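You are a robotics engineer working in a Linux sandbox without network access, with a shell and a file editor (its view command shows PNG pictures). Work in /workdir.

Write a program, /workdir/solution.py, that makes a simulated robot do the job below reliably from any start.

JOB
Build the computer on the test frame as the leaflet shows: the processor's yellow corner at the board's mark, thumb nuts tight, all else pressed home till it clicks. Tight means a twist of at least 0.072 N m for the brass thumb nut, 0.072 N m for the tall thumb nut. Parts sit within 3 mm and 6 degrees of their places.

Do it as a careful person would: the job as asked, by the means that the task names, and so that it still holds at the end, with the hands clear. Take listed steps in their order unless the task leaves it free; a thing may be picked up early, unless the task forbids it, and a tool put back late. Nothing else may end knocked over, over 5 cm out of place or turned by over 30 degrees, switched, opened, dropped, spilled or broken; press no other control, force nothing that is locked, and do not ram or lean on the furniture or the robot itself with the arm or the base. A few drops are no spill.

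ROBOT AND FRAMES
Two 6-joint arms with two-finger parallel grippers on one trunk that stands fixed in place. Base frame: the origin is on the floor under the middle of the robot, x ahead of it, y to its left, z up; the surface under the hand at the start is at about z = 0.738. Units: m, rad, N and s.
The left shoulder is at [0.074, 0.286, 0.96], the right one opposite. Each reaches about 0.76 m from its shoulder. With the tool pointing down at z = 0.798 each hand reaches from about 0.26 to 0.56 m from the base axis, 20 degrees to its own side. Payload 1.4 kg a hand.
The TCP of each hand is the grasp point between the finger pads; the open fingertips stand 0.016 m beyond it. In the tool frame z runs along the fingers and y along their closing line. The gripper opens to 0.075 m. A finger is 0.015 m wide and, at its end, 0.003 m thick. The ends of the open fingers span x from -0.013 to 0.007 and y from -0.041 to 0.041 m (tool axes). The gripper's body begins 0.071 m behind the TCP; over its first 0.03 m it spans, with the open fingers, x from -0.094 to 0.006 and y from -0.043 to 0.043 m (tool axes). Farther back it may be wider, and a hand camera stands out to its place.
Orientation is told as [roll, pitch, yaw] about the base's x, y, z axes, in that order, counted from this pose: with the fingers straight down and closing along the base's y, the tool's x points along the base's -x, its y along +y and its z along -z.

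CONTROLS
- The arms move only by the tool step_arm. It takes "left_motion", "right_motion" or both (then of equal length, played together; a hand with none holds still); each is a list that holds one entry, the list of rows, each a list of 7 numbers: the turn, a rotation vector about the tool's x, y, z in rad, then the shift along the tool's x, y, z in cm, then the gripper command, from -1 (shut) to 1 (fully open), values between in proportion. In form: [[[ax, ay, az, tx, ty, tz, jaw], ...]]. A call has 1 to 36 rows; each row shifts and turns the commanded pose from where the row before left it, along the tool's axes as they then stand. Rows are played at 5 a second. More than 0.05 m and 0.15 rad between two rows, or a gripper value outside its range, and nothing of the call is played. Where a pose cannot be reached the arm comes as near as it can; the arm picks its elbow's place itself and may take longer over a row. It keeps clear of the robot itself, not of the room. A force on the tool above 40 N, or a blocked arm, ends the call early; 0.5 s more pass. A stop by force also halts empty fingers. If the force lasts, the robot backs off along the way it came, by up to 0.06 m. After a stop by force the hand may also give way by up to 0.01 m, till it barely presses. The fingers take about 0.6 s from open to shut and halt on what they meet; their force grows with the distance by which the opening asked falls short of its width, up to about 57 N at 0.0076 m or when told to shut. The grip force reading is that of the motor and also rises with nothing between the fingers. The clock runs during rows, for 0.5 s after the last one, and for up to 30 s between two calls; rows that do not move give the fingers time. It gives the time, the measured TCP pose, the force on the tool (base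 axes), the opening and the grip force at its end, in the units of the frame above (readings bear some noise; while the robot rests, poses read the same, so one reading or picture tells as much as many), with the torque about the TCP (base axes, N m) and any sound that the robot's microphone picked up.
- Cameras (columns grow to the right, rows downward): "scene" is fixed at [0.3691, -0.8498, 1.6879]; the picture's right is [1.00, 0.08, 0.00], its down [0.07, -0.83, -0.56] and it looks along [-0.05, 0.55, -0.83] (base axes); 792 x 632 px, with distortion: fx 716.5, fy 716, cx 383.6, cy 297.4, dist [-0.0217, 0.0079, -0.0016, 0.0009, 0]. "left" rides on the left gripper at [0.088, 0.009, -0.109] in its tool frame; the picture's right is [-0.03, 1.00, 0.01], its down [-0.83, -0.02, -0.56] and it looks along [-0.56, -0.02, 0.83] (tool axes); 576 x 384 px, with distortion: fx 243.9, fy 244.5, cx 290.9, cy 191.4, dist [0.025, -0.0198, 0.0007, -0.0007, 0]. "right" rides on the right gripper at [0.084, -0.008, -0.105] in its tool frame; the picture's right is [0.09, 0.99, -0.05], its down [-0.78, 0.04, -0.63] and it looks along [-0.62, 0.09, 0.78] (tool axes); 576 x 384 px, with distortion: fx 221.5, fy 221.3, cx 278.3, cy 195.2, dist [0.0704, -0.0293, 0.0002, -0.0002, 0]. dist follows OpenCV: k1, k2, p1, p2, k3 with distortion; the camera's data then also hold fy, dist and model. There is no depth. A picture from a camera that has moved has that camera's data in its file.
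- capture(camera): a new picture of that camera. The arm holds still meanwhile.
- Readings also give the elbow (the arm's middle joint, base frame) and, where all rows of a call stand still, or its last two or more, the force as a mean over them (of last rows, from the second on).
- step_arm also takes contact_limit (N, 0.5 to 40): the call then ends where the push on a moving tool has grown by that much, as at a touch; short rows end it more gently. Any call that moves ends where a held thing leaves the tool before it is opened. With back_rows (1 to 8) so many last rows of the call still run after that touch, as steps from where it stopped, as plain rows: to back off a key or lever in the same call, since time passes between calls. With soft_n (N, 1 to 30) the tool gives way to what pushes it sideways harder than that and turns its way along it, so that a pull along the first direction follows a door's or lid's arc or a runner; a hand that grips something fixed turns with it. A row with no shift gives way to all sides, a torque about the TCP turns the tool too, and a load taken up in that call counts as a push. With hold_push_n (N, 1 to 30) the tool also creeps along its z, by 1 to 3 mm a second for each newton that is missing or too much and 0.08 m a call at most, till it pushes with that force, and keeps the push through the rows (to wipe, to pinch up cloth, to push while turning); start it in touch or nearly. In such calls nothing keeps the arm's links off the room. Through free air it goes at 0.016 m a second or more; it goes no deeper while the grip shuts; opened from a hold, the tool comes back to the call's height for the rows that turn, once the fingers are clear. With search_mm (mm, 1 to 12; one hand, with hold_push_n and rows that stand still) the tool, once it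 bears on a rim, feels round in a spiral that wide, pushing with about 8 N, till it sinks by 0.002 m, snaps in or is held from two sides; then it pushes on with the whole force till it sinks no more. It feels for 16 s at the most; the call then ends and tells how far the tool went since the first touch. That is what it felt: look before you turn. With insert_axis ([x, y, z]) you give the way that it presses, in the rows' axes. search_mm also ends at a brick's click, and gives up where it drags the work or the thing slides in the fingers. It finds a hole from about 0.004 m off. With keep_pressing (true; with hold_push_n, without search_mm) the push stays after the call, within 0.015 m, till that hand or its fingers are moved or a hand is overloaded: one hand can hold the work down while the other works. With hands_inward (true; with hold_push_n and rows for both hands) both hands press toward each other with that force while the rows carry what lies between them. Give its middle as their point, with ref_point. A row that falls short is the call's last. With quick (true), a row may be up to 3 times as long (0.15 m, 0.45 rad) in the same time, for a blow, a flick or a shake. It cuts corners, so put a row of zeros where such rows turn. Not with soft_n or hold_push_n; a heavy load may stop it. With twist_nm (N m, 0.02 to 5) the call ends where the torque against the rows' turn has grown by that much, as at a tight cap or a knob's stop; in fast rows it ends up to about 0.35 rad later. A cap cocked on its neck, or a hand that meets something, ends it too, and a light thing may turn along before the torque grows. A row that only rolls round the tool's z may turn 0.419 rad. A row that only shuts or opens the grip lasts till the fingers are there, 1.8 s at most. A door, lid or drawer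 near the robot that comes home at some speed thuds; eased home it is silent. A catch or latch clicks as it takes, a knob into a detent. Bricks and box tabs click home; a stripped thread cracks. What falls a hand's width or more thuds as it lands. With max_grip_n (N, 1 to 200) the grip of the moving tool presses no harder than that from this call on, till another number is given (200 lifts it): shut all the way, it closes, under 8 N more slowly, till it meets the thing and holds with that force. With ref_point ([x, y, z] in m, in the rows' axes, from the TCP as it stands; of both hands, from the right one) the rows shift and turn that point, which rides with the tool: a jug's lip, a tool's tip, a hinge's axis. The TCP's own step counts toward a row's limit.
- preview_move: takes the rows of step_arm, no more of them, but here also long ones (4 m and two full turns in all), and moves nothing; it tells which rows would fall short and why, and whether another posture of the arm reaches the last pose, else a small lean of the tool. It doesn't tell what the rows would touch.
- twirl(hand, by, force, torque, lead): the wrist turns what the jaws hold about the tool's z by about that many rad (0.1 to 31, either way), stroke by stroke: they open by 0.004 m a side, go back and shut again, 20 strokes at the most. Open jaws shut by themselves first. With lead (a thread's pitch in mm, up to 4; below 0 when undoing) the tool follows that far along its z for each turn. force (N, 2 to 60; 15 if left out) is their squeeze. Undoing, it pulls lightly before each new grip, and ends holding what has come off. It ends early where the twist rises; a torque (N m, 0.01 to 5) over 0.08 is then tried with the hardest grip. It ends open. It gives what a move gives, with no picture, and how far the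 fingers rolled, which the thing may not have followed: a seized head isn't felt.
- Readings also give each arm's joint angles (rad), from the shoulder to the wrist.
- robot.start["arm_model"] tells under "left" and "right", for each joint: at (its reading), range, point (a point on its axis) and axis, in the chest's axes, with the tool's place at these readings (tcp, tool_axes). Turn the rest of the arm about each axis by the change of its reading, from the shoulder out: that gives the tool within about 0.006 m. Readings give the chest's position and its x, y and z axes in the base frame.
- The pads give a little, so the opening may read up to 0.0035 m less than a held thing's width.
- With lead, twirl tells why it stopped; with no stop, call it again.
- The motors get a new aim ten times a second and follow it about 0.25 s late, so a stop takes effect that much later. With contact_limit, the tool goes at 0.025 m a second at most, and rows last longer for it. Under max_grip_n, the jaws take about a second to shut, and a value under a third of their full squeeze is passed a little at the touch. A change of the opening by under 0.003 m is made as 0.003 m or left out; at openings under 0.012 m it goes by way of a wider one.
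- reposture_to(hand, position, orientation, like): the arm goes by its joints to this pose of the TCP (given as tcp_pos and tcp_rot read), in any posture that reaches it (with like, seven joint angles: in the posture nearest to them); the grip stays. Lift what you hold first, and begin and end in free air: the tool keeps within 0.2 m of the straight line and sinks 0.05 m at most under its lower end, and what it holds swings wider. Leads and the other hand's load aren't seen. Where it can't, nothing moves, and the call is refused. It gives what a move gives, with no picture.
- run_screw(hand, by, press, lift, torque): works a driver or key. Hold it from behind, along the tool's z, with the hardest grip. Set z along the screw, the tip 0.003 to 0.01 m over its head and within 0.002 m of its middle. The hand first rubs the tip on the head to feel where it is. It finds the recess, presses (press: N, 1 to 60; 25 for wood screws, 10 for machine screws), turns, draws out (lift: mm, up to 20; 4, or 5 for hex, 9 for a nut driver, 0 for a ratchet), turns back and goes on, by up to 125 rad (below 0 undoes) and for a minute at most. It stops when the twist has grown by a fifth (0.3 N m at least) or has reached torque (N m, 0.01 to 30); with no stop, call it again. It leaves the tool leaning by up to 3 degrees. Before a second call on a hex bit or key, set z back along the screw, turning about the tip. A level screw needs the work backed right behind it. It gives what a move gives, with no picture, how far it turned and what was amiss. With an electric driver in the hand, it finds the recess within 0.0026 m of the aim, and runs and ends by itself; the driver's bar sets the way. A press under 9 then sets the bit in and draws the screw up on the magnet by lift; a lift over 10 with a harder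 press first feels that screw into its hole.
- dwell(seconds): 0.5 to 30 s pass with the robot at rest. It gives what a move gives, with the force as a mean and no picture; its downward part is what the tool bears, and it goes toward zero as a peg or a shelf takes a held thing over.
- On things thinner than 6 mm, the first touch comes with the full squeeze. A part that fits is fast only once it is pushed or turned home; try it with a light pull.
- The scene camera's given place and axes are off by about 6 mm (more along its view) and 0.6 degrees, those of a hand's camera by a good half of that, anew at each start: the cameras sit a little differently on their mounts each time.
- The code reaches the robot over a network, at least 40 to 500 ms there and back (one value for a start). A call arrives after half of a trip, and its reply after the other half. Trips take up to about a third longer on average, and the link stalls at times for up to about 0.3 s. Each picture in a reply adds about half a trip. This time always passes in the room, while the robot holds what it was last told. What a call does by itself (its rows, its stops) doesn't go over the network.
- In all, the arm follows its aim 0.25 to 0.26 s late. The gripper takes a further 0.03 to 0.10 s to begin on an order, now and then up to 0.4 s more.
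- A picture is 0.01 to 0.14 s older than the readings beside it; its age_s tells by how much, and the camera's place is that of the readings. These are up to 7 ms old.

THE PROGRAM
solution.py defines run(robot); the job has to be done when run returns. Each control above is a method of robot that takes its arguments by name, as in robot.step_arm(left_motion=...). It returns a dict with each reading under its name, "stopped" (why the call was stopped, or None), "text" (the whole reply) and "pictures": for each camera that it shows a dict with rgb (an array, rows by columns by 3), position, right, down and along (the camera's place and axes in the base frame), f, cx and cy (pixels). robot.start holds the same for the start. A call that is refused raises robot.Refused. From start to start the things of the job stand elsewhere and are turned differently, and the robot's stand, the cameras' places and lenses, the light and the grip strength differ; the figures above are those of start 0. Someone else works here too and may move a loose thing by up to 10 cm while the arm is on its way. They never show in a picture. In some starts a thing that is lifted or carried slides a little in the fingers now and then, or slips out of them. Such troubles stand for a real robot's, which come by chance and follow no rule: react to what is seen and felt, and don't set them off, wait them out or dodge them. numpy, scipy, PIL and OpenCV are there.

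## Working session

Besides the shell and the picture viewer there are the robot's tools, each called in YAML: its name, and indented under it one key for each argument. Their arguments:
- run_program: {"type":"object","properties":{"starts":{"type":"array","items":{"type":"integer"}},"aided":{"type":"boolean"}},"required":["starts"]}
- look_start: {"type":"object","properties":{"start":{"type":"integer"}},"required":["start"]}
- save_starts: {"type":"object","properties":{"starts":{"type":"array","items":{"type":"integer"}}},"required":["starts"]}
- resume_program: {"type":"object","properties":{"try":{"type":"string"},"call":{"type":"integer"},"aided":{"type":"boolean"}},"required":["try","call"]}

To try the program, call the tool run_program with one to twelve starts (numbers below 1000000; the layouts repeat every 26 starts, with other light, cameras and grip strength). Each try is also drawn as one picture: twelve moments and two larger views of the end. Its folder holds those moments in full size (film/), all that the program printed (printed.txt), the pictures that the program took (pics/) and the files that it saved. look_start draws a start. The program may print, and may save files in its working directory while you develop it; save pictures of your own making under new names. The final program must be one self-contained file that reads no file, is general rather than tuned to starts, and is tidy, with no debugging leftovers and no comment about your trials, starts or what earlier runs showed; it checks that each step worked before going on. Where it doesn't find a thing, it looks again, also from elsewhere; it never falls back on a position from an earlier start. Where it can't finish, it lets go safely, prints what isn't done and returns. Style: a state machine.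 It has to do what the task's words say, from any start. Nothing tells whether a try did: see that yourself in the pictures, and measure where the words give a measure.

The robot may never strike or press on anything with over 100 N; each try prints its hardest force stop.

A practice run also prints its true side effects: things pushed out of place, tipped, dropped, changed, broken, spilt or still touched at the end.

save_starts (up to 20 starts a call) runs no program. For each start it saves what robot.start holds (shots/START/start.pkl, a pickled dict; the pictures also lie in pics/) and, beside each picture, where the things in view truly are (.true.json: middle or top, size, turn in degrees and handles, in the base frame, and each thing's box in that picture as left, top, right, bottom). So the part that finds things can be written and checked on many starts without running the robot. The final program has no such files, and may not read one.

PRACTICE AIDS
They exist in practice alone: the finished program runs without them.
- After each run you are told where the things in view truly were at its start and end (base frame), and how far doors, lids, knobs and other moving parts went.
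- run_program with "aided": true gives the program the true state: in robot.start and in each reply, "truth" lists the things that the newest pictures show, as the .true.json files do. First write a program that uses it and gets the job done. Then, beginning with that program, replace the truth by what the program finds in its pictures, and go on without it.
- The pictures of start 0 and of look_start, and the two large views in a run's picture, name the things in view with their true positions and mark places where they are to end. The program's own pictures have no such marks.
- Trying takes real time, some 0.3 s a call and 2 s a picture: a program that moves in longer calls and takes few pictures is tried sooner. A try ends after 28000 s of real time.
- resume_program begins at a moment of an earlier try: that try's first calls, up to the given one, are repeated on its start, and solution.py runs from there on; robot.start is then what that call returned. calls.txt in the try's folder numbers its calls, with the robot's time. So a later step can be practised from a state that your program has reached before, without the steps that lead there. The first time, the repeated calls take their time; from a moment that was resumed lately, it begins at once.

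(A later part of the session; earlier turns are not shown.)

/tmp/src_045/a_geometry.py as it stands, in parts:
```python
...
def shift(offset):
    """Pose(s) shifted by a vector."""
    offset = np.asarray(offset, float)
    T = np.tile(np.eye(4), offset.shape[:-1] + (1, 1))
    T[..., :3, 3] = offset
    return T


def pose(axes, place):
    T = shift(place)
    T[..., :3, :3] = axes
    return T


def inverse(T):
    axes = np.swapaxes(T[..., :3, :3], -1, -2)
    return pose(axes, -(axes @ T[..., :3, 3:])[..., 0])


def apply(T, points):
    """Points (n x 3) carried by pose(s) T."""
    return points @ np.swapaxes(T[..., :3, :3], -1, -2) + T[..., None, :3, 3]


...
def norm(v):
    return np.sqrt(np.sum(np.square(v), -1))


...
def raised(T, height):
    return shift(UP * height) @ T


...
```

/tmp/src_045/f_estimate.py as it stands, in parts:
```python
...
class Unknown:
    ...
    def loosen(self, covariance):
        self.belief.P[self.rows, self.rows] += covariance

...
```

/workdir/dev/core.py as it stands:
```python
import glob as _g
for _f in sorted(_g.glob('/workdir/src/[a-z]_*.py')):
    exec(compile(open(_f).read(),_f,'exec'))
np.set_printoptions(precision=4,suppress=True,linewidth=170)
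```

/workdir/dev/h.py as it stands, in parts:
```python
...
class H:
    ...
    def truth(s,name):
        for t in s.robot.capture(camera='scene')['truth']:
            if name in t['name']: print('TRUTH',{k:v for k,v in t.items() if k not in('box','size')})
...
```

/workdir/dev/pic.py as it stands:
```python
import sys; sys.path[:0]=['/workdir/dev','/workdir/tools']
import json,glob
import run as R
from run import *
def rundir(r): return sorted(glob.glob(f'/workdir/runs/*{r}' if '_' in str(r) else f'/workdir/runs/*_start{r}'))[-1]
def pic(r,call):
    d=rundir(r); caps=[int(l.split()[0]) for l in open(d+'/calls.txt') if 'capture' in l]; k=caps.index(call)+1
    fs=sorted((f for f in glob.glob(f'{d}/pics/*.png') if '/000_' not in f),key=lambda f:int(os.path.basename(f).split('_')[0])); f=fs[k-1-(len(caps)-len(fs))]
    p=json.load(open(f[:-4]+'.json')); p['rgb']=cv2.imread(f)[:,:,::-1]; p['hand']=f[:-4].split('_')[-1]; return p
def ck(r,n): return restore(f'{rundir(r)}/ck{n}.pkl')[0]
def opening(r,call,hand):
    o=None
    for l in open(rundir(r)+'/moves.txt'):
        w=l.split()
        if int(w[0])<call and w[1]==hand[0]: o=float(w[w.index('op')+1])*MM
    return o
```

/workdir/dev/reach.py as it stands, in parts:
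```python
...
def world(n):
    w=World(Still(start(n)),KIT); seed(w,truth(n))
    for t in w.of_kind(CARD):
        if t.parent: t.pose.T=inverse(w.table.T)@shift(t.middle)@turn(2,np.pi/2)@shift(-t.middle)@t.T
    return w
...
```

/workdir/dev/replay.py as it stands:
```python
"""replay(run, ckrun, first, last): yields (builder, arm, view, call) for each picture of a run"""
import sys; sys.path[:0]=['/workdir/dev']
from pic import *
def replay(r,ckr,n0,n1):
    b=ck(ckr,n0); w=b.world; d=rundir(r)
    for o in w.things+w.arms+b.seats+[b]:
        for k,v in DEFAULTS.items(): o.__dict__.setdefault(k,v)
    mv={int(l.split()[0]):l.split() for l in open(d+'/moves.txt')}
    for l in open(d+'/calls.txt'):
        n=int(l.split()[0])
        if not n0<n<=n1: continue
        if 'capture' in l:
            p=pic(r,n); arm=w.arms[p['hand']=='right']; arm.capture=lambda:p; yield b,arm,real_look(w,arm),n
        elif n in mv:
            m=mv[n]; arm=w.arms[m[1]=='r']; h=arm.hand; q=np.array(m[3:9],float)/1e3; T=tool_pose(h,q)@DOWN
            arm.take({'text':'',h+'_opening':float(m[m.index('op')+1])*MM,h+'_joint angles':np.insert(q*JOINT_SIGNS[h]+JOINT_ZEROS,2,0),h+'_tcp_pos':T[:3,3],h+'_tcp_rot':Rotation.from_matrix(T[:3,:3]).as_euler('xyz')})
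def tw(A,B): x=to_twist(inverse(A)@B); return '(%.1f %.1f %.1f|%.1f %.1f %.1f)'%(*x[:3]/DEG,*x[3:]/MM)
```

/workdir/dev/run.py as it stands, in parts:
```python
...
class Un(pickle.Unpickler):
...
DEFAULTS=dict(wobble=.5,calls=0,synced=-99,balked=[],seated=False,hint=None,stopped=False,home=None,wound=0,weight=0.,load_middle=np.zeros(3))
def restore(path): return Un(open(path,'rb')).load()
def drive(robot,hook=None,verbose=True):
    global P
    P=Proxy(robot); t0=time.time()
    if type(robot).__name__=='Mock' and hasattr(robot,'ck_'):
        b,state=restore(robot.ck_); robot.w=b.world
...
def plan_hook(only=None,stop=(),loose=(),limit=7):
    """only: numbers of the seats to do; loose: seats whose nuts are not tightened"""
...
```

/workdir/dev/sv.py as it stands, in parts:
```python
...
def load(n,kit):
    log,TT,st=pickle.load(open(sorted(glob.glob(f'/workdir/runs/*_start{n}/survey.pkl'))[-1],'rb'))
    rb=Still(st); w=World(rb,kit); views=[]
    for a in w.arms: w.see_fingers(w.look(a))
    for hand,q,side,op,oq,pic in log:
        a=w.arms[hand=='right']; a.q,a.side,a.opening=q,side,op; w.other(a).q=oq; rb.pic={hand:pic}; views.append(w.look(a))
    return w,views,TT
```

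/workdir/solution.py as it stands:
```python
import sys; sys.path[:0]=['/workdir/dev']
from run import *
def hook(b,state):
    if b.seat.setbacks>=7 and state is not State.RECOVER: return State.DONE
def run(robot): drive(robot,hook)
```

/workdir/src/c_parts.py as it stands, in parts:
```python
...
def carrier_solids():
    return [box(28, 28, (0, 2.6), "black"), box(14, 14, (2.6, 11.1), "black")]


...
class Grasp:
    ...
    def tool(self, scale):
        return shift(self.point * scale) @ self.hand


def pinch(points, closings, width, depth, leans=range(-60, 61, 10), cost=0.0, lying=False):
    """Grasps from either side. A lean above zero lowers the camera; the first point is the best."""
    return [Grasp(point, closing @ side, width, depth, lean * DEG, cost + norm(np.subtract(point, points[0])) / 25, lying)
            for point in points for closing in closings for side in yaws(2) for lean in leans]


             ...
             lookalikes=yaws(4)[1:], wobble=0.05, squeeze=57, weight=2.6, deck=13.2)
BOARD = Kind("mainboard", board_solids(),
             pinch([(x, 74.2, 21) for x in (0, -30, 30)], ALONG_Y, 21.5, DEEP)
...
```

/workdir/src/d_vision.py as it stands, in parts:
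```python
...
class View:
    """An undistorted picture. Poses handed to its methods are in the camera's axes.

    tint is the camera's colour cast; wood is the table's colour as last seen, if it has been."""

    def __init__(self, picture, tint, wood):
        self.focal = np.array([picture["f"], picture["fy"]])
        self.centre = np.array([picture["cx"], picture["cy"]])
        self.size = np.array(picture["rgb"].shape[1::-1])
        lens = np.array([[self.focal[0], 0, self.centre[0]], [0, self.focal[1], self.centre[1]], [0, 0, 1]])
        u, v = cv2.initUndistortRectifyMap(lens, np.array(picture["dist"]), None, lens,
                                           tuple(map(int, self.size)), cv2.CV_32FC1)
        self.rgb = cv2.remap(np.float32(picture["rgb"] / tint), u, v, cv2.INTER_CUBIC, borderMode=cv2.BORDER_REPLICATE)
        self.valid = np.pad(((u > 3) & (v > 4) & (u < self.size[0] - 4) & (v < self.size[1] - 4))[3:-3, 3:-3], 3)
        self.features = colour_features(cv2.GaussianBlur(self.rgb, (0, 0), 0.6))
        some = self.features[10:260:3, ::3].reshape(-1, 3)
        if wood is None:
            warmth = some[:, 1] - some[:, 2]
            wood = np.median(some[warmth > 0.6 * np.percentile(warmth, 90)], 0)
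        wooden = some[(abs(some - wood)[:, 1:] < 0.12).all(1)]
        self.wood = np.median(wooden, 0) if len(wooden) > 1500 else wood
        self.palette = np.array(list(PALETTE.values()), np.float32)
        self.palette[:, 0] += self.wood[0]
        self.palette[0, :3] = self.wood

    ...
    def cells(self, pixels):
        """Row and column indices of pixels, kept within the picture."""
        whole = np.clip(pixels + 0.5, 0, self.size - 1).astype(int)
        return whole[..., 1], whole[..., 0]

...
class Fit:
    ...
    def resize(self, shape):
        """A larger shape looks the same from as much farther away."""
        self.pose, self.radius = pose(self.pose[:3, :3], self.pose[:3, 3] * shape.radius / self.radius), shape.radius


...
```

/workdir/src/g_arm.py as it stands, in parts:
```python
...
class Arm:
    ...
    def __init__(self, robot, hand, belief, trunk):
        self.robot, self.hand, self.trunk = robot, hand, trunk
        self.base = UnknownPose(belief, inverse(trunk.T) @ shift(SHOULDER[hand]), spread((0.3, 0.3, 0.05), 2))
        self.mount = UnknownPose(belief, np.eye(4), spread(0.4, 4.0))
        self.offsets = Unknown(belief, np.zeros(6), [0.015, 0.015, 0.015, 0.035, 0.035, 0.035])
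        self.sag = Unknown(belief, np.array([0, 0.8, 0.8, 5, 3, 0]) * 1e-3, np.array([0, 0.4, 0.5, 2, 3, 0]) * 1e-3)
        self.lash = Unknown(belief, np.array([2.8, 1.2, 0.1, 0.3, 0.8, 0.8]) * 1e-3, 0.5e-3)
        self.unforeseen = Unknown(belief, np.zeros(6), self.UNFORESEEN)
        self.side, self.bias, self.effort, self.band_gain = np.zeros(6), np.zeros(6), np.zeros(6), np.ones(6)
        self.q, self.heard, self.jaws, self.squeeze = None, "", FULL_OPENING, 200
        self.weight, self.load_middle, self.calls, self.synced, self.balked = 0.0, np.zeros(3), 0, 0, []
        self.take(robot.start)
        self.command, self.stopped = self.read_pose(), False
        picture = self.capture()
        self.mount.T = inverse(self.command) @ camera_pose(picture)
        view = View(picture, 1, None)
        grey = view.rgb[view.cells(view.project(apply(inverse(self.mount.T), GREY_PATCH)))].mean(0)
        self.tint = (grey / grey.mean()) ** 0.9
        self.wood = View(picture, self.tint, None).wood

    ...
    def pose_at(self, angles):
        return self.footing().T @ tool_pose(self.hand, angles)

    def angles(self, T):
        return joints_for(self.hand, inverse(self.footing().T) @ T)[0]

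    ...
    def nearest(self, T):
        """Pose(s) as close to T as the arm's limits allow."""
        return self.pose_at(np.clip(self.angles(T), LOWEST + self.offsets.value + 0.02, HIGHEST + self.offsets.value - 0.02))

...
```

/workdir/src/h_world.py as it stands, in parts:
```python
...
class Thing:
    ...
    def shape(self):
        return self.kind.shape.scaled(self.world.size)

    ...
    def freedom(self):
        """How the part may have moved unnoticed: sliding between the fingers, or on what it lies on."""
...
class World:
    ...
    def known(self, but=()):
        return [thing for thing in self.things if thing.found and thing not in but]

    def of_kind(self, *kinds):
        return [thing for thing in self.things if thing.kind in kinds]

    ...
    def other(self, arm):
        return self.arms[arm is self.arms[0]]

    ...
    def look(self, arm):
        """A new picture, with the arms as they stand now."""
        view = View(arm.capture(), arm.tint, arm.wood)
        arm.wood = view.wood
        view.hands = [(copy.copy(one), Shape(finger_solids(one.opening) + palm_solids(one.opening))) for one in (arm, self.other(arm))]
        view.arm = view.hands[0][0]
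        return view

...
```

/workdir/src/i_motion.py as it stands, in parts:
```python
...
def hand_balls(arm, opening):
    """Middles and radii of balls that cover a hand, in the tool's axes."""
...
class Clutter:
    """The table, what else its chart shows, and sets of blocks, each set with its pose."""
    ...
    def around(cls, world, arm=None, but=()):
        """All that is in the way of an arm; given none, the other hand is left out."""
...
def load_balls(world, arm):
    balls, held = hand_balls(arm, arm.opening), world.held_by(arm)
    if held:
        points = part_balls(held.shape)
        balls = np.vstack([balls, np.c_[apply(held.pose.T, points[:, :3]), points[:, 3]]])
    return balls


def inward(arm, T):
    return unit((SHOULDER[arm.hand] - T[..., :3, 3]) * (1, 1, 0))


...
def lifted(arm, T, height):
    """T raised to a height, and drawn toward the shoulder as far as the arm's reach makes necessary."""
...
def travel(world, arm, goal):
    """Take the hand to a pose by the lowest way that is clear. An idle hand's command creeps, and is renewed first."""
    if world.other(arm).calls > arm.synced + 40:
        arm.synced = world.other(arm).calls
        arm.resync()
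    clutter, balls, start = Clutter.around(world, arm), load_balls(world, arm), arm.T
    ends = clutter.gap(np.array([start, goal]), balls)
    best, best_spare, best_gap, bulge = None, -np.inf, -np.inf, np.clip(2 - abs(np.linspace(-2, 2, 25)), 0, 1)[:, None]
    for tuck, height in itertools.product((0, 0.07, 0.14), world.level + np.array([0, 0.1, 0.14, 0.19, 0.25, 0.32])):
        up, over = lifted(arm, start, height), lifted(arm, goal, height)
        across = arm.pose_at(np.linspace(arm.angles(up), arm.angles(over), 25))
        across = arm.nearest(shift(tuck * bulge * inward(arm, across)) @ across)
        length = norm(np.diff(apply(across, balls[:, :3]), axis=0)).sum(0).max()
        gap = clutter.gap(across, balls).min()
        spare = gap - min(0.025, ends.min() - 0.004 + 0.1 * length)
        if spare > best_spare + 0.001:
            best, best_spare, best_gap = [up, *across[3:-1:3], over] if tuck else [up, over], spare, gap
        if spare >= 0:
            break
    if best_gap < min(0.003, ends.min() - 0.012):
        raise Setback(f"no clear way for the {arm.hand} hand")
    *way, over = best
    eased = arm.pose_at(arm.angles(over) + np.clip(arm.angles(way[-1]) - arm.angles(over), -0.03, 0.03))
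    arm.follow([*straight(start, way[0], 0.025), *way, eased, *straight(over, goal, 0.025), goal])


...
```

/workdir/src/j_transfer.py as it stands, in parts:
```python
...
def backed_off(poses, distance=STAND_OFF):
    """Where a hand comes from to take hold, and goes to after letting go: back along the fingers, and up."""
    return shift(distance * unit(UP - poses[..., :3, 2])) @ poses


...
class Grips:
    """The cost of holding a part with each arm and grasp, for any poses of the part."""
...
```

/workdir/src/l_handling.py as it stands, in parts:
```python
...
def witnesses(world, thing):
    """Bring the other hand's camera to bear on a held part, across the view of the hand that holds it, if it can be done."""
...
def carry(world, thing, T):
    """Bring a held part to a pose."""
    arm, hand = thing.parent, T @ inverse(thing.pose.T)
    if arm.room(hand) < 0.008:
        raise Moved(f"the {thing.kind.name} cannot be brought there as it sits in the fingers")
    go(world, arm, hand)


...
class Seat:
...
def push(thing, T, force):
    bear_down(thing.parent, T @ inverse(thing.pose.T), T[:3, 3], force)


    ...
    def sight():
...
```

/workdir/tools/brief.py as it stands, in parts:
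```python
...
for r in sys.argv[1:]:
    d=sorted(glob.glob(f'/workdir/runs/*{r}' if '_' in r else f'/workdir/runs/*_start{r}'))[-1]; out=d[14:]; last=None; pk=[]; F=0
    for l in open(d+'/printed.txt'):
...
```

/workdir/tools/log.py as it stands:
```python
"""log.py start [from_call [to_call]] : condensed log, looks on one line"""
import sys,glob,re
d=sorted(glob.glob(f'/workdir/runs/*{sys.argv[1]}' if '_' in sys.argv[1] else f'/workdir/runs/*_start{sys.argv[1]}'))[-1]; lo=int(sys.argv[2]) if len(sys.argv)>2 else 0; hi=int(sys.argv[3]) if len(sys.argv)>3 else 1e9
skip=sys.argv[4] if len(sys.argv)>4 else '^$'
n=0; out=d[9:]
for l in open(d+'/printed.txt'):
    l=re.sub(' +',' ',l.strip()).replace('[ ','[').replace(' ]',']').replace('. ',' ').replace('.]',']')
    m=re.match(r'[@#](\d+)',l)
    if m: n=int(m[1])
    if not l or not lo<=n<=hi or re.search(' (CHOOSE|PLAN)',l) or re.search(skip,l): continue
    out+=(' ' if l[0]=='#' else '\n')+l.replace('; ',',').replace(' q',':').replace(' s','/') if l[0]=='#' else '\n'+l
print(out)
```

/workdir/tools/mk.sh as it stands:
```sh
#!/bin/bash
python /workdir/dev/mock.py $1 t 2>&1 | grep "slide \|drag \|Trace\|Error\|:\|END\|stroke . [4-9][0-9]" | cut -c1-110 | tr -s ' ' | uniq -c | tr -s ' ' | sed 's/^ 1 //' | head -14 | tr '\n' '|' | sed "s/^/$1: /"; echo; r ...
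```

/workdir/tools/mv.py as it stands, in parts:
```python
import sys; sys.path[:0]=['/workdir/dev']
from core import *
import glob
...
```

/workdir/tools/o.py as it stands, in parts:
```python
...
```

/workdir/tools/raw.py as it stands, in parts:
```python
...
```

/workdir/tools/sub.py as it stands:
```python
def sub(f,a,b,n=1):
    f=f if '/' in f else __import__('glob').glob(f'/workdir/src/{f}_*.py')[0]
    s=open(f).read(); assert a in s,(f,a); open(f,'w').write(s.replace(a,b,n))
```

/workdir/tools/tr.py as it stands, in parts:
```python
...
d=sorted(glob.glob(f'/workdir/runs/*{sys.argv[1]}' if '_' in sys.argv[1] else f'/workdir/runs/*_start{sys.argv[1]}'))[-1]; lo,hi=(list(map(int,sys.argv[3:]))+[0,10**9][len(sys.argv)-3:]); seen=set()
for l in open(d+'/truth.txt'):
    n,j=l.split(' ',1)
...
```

```bash
cd /workdir && python - <<'E'
import sys; sys.path[:0]=['/workdir/tools']
from sub import sub
sub('c','[box(28, 28, (0, 2.6), "black"), box(14, 14, (2.6, 11.1), "black")]','[rod(0, 0, 38, (0, 2.6), "black"), rod(0, 0, 18, (2.6, 11.1), "black")]')
sub('c','def carrier_solids():\n','def carrier_solids():\n    """Round, so as to cover the square carrier however it is turned under the processor."""\n')
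E
python tools/o.py 2 0.95 264:1768:576,280,200 264:1769:576,300,220 264:1863:576,280,200 264:1945:576,300,220 2>&1 | tail -1; python tools/log.py 264 1852 1866 | cut -c1-200;  python tools/log.py 264 1925 2056 | grep -o "peck[^#]*" | awk '{printf "%s,%s,%s ",$(NF-2),$(NF-1),$NF}'
```

```text
runs/053_start264 #1852 r memor:59/1
@1852 t2955 real3799 INSERT memory module #1855 r mainb:61/4,test:65/2,memor:62/2 #1857 r mainb:60/2,test:66/1,memor:62/3 #1860 r mainb:61/5,test:66/0,memor:65/1
peck 0.0 0.0 [-4 -3.9 -4.3 0.7 -1.8 9.3] #1863 r mainb:62/3,test:65/1,memor:64/1
peck -0.0 0.0 [2.6 -15.2 -11 2.2 -1.5 9.2]
witness 3.2
1.6,-1.5,8.2] 0.8,-1.1,8.1] -1.3,-1.9,8.3] 1.2,-1.2,8.1] 3,-1.4,5.9] 3.6,-1.3,5.4] 2.9,-1.2,5.7] 1,-0.3,6.6] 0.3,1.6,7.2] 0.2,0.2,7.3] -0.1,-0.4,7.1] -0.6,-0.4,7.1] 1.4,0.3,6.3] -4.1,0.6,6.4] 1.7,-0.1,5.6] 1.3,-0.5,6.2] -3.3,0.3,6.7] 1.2,-0.8,6.3] 0.9,0.9,6.5] -1.4,-1.1,7] 2,0.2,3.2] 
```

```bash
cd /workdir && python tools/o.py 2 1 264:1768:576,280,200 264:1769:576,300,220 264:1863:576,280,200 264:1945:576,300,220 2>&1 | tail -1; python tools/mv.py 264 1770 1781 | cut -c1-150 | head -8
```

```text
q [ 0.627  0.808 -0.145 -1.253 -0.117 -0.229]
1770 0.0 0.0 0.0 dq 0 0 0 0 0 0 lag 4 31 12 31 19 -1 F -4 -2 4
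1771 -1.3 1.1 -0.2 dq 3 0 0 2 0 0 lag -1 39 18 77 26 -1 F 2 1 4
1773 -2.2 0.7 0.0 dq 0 -3 4 0 2 2 lag 1 35 7 29 18 -2 F -4 -3 4
1774 -2.8 0.3 -0.1 dq -1 0 -1 5 3 -2 lag 2 43 14 73 21 0 F -2 -3 5
1776 -3.5 0.2 1.5 dq 0 -1 -8 15 2 0 lag 2 36 13 11 18 -1 F 3 0 5
1777 -3.4 -0.8 0.8 dq -2 1 0 2 1 0 lag 3 42 18 61 23 -2 F -2 -2 4
1779 -2.0 1.6 0.5 dq 2 1 5 -19 -2 -9 lag 0 36 4 30 22 5 F -8 -7 4
```

View /workdir/v/a.png

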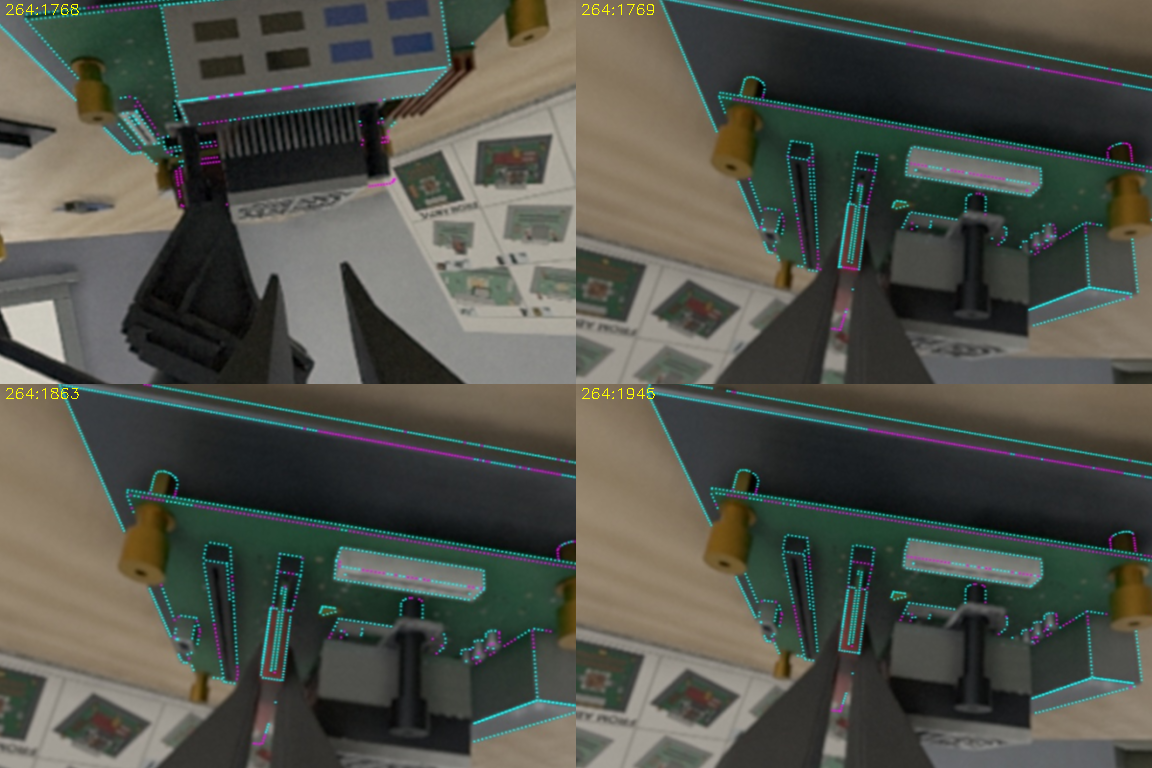

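```bash
cd /workdir && cat > /tmp/a.py <<'E'
import sys; sys.path[:0]=['/workdir/dev']
from replay import *
for r,n in ((264,1844),(264,1945)):
    b=ck(r,n); w=b.world; t=b.thing; arm=t.parent; g=w.of_kind(GUARD)[0]
    print(n,'size',round(w.size,3),'open',arm.opening, 'miss',tw(b.seat.T,t.T),'gap',Clutter(-9,[(g.T,g.shape.blocks)]).gap(arm.T,hand_balls(arm,.0065))*1e3)
    B=w.of_kind(BOARD)[0]
    P=apply(inverse(arm.T)@B.T,np.array([(x,-18,57.8) for x in range(-35,26,10)])*w.size*MM)*1e3; P[:,1]=abs(P[:,1])-3.2; print(P.round(1).tolist())
    G=Grips(w,t); k=G.grasps.index(t.grasp); print(G.at(b.seat.T)[0][:,k], tw(t.grasp.tool(w.size),inverse(t.pose.T)))
E
python /tmp/a.py
```

```text
1844 size 0.959 open 0.0058 miss (-1.0 -0.9 -1.0|1.0 -0.9 10.1) gap 8.549664140613876
[[-22.2, 13.3, -2.7], [-30.1, 13.3, 2.8], [-37.9, 13.3, 8.3], [-45.8, 13.4, 13.8], [-53.7, 13.4, 19.2], [-61.5, 13.4, 24.7], [-69.4, 13.4, 30.2]]
[2.7303 3.3775] (-0.8 1.0 -0.6|2.9 0.2 1.6)
1945 size 0.959 open 0.0058 miss (0.3 -0.8 -1.0|2.9 -1.2 5.7) gap 8.82169832666508
[[-22.7, 14.6, -6.5], [-30.5, 14.6, -0.9], [-38.3, 14.6, 4.6], [-46.1, 14.6, 10.2], [-54.0, 14.6, 15.8], [-61.8, 14.6, 21.4], [-69.6, 14.6, 27.0]]
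[2.6793 4.3928] (-0.9 0.3 -0.6|2.7 0.1 1.4)
```

```bash
cd /workdir && cat > tools/rel.py <<'E'
"""rel.py run name from to [step]: true pose of a thing in the board's axes"""
import sys,json,glob,numpy as np
r,name,a,b=sys.argv[1:5]; d=sorted(glob.glob(f'/workdir/runs/*{r}' if '_' in r else f'/workdir/runs/*_start{r}'))[-1]; B=None; o=[]
for l in open(d+'/truth.txt'):
    n,j=l.split(' ',1); T=json.loads(j)
    B=next((t for t in T if t[0]=='mainboard'),B)
    if int(a)<=int(n)<=int(b):
        c=[t for t in T if name in t[0]]
        if c:
            t=min(c,key=lambda t:np.linalg.norm(np.subtract(t[1],B[1]))); v=np.subtract(t[1],B[1])*1e3; y=np.radians(B[2])
            o.append('%s:%.0f,%.0f,%.0f y%.0f t%s'%(n,v[0]*np.cos(y)+v[1]*np.sin(y),-v[0]*np.sin(y)+v[1]*np.cos(y),v[2],(t[2]-B[2]+180)%360-180,t[3]))
print('  '.join(o[::int(sys.argv[5]) if len(sys.argv)>5 else 1]))
E
python tools/rel.py 264 memory 1753 2075 4; python tools/raw.py 2 1 264:1769:560,310,90 264:1945:560,310,90
```

```text
1753:-33,-276,20 y52 t3  1763:-1,-35,8 y1 t4  1775:-3,-34,8 y1 t4  1787:-2,-34,8 y0 t4  1799:-2,-34,8 y1 t4  1811:-1,-35,8 y1 t4  1823:-2,-34,8 y1 t4  1835:-1,-35,8 y0 t4  1851:-7,-297,-21 y-128 t3  1860:-2,-35,8 y1 t3  1871:-2,-34,8 y1 t3  1883:-3,-34,8 y1 t3  1895:-1,-35,8 y1 t2  1908:0,-34,6 y1 t2  1920:-2,-34,8 y0 t2  1932:-4,-35,8 y1 t2  1945:0,-34,6 y0 t2  1957:-7,-297,-21 y-128 t3  1968:-7,-297,-21 y-128 t3  1976:-147,99,117 y56 t16  1993:-147,99,117 y56 t16  2004:-2,-32,9 y1 t1  2013:-3,-34,9 y0 t1  2021:-1,-34,8 y0 t1  2029:-1,-34,8 y1 t1  2037:-6,-34,9 y1 t1  2047:-4,-36,9 y0 t1  2075:0,-34,3 y0 t0
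```

View /workdir/v/a.png

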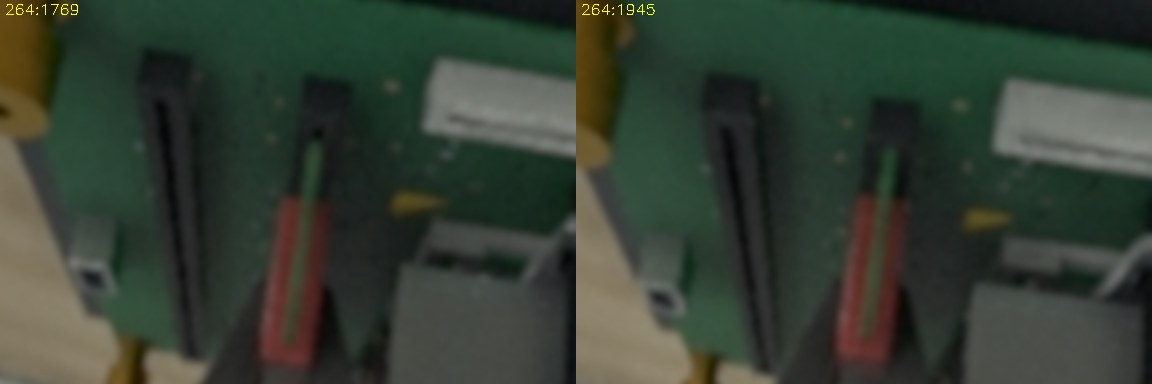

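```bash
cd /workdir && python - <<'E'
import sys; sys.path[:0]=['/workdir/tools']
from sub import sub
sub('l','''    carry(world, thing, raised(seat.T, mouth + 0.016))
    sight()
''','''    if thing.kind is MEMORY and thing.grasp.lean > 0.3:
        go(world, arm, lifted(arm, aim(0), aim(0.07)[2, 3]))
        helpers += witnesses(world, thing)
        thing.pose.loosen(0.2 * len(helpers) * thing.freedom())
        thing.looks = 0
        sight()
        helpers.clear()
    carry(world, thing, raised(seat.T, mouth + 0.016))
    sight()
''')
sub('l','''    """Guide a held part into its seat, feeling round for it if it lands on the rim, and press it home."""''','''    """Guide a held part into its seat, feeling round for it if it lands on the rim, and press it home.

    A long part that its hand's camera sees end on is first held up for the other hand to look at."""''')
sub('l','''        likely = miss[2] <''','''        if thing.kind is MEMORY and miss[2] > mouth + 1.5 * MM:
            push(thing, thing.T, 10)
            miss = sight()
        likely = miss[2] <''')
sub('j','''            self.passing[:self.count, self.count:], self.passing[self.count:, :self.count] = costs, costs.T
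''','''            self.passing[:self.count, self.count:], self.passing[self.count:, :self.count] = costs, costs.T
            self.passing[np.tile([grasp.bite[2] > TIP * MM for grasp in self.grips.grasps], 2)] += 3 * LEG_COST
''')
sub('j','''for x in (0.3, 0.37) for y in (-0.1, 0, 0.1) for z in (0.16, 0.21)]''','''for x in (0.3, 0.37, 0.44) for y in (-0.1, 0, 0.1) for z in (0.15, 0.2)]''')
sub('j','''    costs, clutter = np.zeros(len(poses)), Clutter.around(world, but=[thing])
''','''    over_table, clutter = world.chart.to_edge[world.chart.cells(np.array(places))], Clutter.around(world, but=[thing])
    costs = np.repeat(15 * np.maximum(0.06 - over_table, 0), len(ORIENTATIONS))
''')
sub('j','"""A pose in the air in which both','"""A pose in the air, over the table if may be, in which both')
sub('j','''which both hands can hold a part, the left and the right with these grasps."""''','''which the left and the right hand can hold a part with these grasps."""''')
sub('c','''              + [grasp for x in (-48, 48) for grasp in pinch([(x, 0, 15.7)], ACROSS_Z, 31.5, VERY_TIP, ALL_ROUND, 3, True)],''','''              + [grasp for x in (-48, 48) for grasp in pinch([(x, 0, 15.7)], ACROSS_Z, 31.5, VERY_TIP, ALL_ROUND, 3, True)]
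              + [grasp for x in (-45, 45) for grasp in pinch([(x, 0, 19)], ALONG_Y, 6.9, DEEP, [-130, -110, -90, -70, 70, 90, 110, 130], 1)],''')
E
cat > /tmp/a.py <<'E'
import sys; sys.path[:0]=['/workdir/dev']
from replay import *
for r,n in ((289,121),(280,1959)):
    b=ck(r,n); w=b.world; t=b.thing; leg=b.leg; arm=leg.arm
    if r==280: w=ck(r,1961).world; arm=w.arms[0]
    goal=backed_off(t.T @ leg.turned @ leg.grasp.tool(w.size) @ leg.misfit,.045)
    clutter, balls, start = Clutter.around(w, arm), load_balls(w, arm), arm.T
    print(r,'ends',clutter.gap(np.array([start, goal]), balls),start[:3,3],goal[:3,3],arm.angles(start),arm.angles(goal),'other',w.other(arm).T[:3,3])
    bulge=np.clip(2 - abs(np.linspace(-2, 2, 25)), 0, 1)[:, None]
    for tuck, height in itertools.product((0, 0.14), w.level + np.array([0, 0.14, 0.32])):
        up, over = lifted(arm, start, height), lifted(arm, goal, height)
        across = arm.pose_at(np.linspace(arm.angles(up), arm.angles(over), 25))
        across = arm.nearest(shift(tuck * bulge * inward(arm, across)) @ across)
        g=clutter.gap(across, balls); k=g.argmin()
        print(tuck,round(height,2),k,round(g[k]*1e3),'chart',round(Clutter(-9,[],w.chart).gap(across[k],balls)*1e3),[(i-len(clutter.groups) if i else 0,round(x*1e3)) for i,G in enumerate(clutter.groups) for x in [Clutter(-9,[G]).gap(across[k],balls)] if x<.02])
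E
python /tmp/a.py
```

```text
289 ends [0.03   0.0094] [0.3427 0.1447 0.8031] [0.3603 0.1096 0.7914] [-0.7047  0.6747  0.1682 -0.4573  0.1246 -1.8875] [-1.0076  0.8951  0.214  -0.7911  0.8307 -1.165 ] other [ 0.1783 -0.4841  0.9913]
0 0.74 24 9 chart 30 []
0 0.88 24 23 chart 30 []
0 1.06 24 23 chart 30 []
0.14 0.74 18 -55 chart 30 [(0, -55)]
0.14 0.88 18 -55 chart 30 [(0, -55)]
0.14 1.06 19 -55 chart 30 [(0, -55)]
280 ends [0.03 0.03] [0.1785 0.487  0.9885] [ 0.554  -0.1321  0.8099] [ 0.9939 -0.0174  0.2383 -0.2127  0.024   0.0057] [-0.7363  1.4392 -1.3306 -0.6013  0.1182  0.2287] other [ 0.1806 -0.4857  0.99  ]
0 0.74 4 -45 chart -45 []
0 0.88 5 -45 chart -45 []
0 1.06 5 -45 chart -45 []
0.14 0.74 9 -45 chart -45 []
0.14 0.88 10 -45 chart -45 []
0.14 1.06 12 -45 chart -45 []
```

```bash
cd /workdir && sed -i 's/b=ck(r,n); w=b.world; t=b.thing; leg=b.leg/b=ck(r,n); w=b.world; b.plan(); t=b.thing; leg=b.leg/; s/,(280,1959))/,)/' /tmp/a.py && python /tmp/a.py; python - <<'E'
import sys; sys.path[:0]=['/workdir/dev']
from replay import *
ims=[]
for r,n in ((280,1808),(280,1961),(289,121),(265,99),(264,1736)):
    w=ck(r,n).world; c=w.chart; im=np.zeros((*c.SHAPE,3),np.uint8); im[c.to_edge>0]=(90,150,190); im[c.to_strange<0]=(0,0,255)
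    for t in w.known(): cv2.circle(im,tuple(int(x) for x in c.cells(t.middle)[::-1]),1,(255,255,255),-1)
    ims.append(cv2.resize(im[20:130,20:200][::-1,::-1],None,fx=2,fy=2,interpolation=0))
cv2.imwrite('v/a.png',np.vstack([np.hstack(ims[:3]),np.hstack(ims[3:]+[ims[0]*0])]))
E
```

```text
289 ends [0.03   0.0214] [0.3427 0.1447 0.8031] [0.335  0.1324 0.799 ] [-0.7047  0.6747  0.1682 -0.4573  0.1246 -1.8875] [-0.8274  0.488   0.5123 -0.9063  0.7838  1.6971] other [ 0.1783 -0.4841  0.9913]
0 0.74 20 -21 chart 30 [(0, -21)]
0 0.88 20 -10 chart 30 [(0, -10)]
0 1.06 20 -11 chart 30 [(0, -11)]
0.14 0.74 22 -44 chart 30 [(0, -44)]
0.14 0.88 22 -17 chart 30 [(0, -17)]
0.14 1.06 22 -17 chart 30 [(0, -17)]
```

View /workdir/v/a.png

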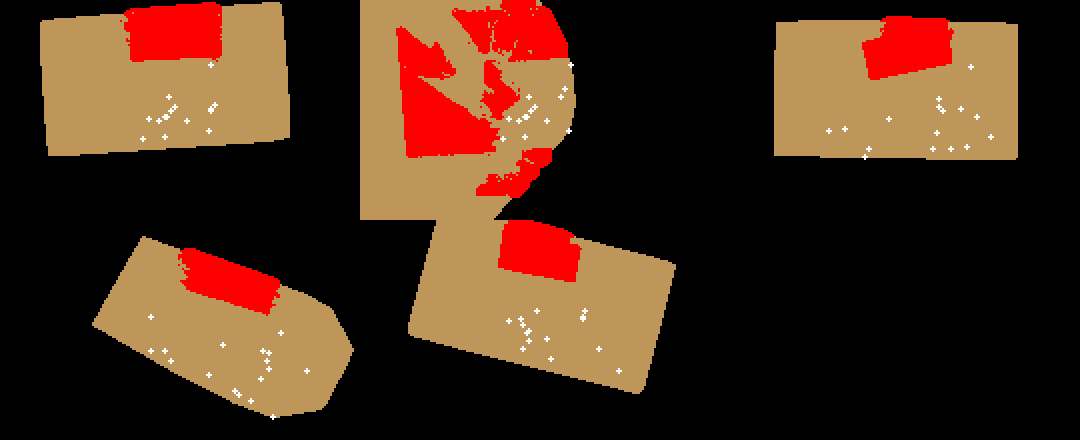

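```bash
cd /workdir && cat > /tmp/a.py <<'E'
import sys; sys.path[:0]=['/workdir/dev']
from replay import *
for r in ('053_start280','053_start265','053_start264'):
    d=rundir(r); caps=[int(l.split()[0]) for l in open(d+'/calls.txt') if 'capture' in l and 'left' in l]
    a=ck(r,2).world.arms[0]; F=[View(pic(r,n),a.tint,a.wood).features[10:260:3,::3].reshape(-1,3) for n in caps[:16]+caps[16::4]]
    for mode in ('old',(.12,.12),(.06,.08)):
        W=[a.wood]; cnt=0
        for some in F:
            wood=W[-1] if mode=='old' else np.median(W,0); k=some[(abs(some-wood)[:,1:]<(.12 if mode=='old' else mode)).all(1)]
            W.append(np.median(k,0) if len(k)>1500 else wood); cnt+=len(k)<=1500
        print(r,mode,np.round(a.wood,2),np.percentile(W,[0,10,50,90,100],axis=0).T.round(2).astype(float).round(2).tolist(),cnt,len(F))
E
python /tmp/a.py
```

```text
053_start280 old [ 4.48  0.1  -0.21] [[4.48, 4.48, 4.48, 4.48, 4.48], [0.1, 0.1, 0.1, 0.1, 0.1], [-0.21, -0.21, -0.21, -0.21, -0.21]] 0 0
053_start280 (0.12, 0.12) [ 4.48  0.1  -0.21] [[4.48, 4.48, 4.48, 4.48, 4.48], [0.1, 0.1, 0.1, 0.1, 0.1], [-0.21, -0.21, -0.21, -0.21, -0.21]] 0 0
053_start280 (0.06, 0.08) [ 4.48  0.1  -0.21] [[4.48, 4.48, 4.48, 4.48, 4.48], [0.1, 0.1, 0.1, 0.1, 0.1], [-0.21, -0.21, -0.21, -0.21, -0.21]] 0 0
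053_start265 old [ 4.5   0.08 -0.43] [[4.5, 4.5, 4.5, 4.5, 4.5], [0.08, 0.08, 0.08, 0.08, 0.08], [-0.43, -0.43, -0.43, -0.43, -0.43]] 0 0
053_start265 (0.12, 0.12) [ 4.5   0.08 -0.43] [[4.5, 4.5, 4.5, 4.5, 4.5], [0.08, 0.08, 0.08, 0.08, 0.08], [-0.43, -0.43, -0.43, -0.43, -0.43]] 0 0
053_start265 (0.06, 0.08) [ 4.5   0.08 -0.43] [[4.5, 4.5, 4.5, 4.5, 4.5], [0.08, 0.08, 0.08, 0.08, 0.08], [-0.43, -0.43, -0.43, -0.43, -0.43]] 0 0
053_start264 old [ 4.64  0.14 -0.25] [[4.64, 4.64, 4.64, 4.64, 4.64], [0.14, 0.14, 0.14, 0.14, 0.14], [-0.25, -0.25, -0.25, -0.25, -0.25]] 0 0
053_start264 (0.12, 0.12) [ 4.64  0.14 -0.25] [[4.64, 4.64, 4.64, 4.64, 4.64], [0.14, 0.14, 0.14, 0.14, 0.14], [-0.25, -0.25, -0.25, -0.25, -0.25]] 0 0
053_start264 (0.06, 0.08) [ 4.64  0.14 -0.25] [[4.64, 4.64, 4.64, 4.64, 4.64], [0.14, 0.14, 0.14, 0.14, 0.14], [-0.25, -0.25, -0.25, -0.25, -0.25]] 0 0
```

```bash
cd /workdir && sed -i "s/if 'capture' in l and 'left' in l\]/if 'capture' in l]; fs=sorted((f for f in glob.glob(d+'\/pics\/*.png') if '\/000_' not in f),key=lambda f:int(os.path.basename(f).split('_')[0])); caps=[c for c,f in zip(caps[len(caps)-len(fs):],fs) if 'left' in f]/; s/print(r,mode,np.round(a.wood,2),/print(r[-3:],mode,/; s/\[0,10,50,90,100\]/[0,50,100]/" /tmp/a.py; python /tmp/a.py
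```

```text
280 old [[3.93, 4.44, 4.65], [-0.06, 0.09, 0.11], [-0.21, -0.18, 0.01]] 0 76
280 (0.12, 0.12) [[4.12, 4.46, 4.59], [0.07, 0.1, 0.11], [-0.21, -0.21, -0.13]] 0 76
280 (0.06, 0.08) [[4.16, 4.46, 4.6], [0.09, 0.1, 0.11], [-0.22, -0.21, -0.18]] 1 76
265 old [[4.41, 4.56, 4.66], [0.07, 0.08, 0.08], [-0.44, -0.42, -0.37]] 6 35
265 (0.12, 0.12) [[4.41, 4.57, 4.66], [0.07, 0.08, 0.08], [-0.44, -0.43, -0.37]] 6 35
265 (0.06, 0.08) [[4.45, 4.57, 4.67], [0.07, 0.08, 0.08], [-0.44, -0.43, -0.4]] 7 35
264 old [[4.4, 4.64, 4.8], [0.09, 0.13, 0.14], [-0.25, -0.23, -0.16]] 1 76
264 (0.12, 0.12) [[4.41, 4.64, 4.79], [0.1, 0.13, 0.14], [-0.25, -0.24, -0.18]] 1 76
264 (0.06, 0.08) [[4.42, 4.65, 4.8], [0.12, 0.13, 0.14], [-0.25, -0.24, -0.2]] 1 76
```

```bash
cd /workdir && python - <<'E'
import sys; sys.path[:0]=['/workdir/tools']
from sub import sub
sub('d','wooden = some[(abs(some - wood)[:, 1:] < 0.12).all(1)]','wooden = some[(abs(some - wood)[:, 1:] < (0.07, 0.09)).all(1)]')
sub('d',"the table's colour as last seen, if it has been","the table's colour as seen so far, if it has been")
sub('g','self.wood = View(picture, self.tint, None).wood','self.woods = [View(picture, self.tint, None).wood]')
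sub('h','''arm.tint, arm.wood)
        arm.wood = view.wood''','''arm.tint, np.median(arm.woods, 0))
        arm.woods.append(view.wood)''')
sub('i','itertools.product((0, 0.07, 0.14), world','itertools.product((0, 0.07, -0.07, 0.14), world')
sub('/workdir/dev/run.py',"def restore(path): return Un(open(path,'rb')).load()","""def restore(path):
    b,s=Un(open(path,'rb')).load()
    for a in b.world.arms:
        if hasattr(a,'wood'): a.woods=[a.wood]*10
    return b,s""")
E
grep -n "\.wood\b" dev/*.py | head; cat > dev/stub_nonuts.py <<'E'
import sys; sys.path[:0]=['/workdir/dev']
from run import *
def run(robot): drive(robot,plan_hook([0,5,6,7,10,11,12,13,14,15]))
E
cp dev/stub_nonuts.py solution.py; for n in 20 14; do timeout 280 bash tools/mk.sh $n | cut -c1-600 & done; wait
```

```text
dev/run.py:52:        if hasattr(a,'wood'): a.woods=[a.wood]*10
14: END @305 t510 real18 |
20: drag [-43.1 -61.4] 38.0 9.0 56.0 20.7|drag [-74.5 -8.8] 35.0 9.0 50.0 84.4|END @381 t688 real32 |
```

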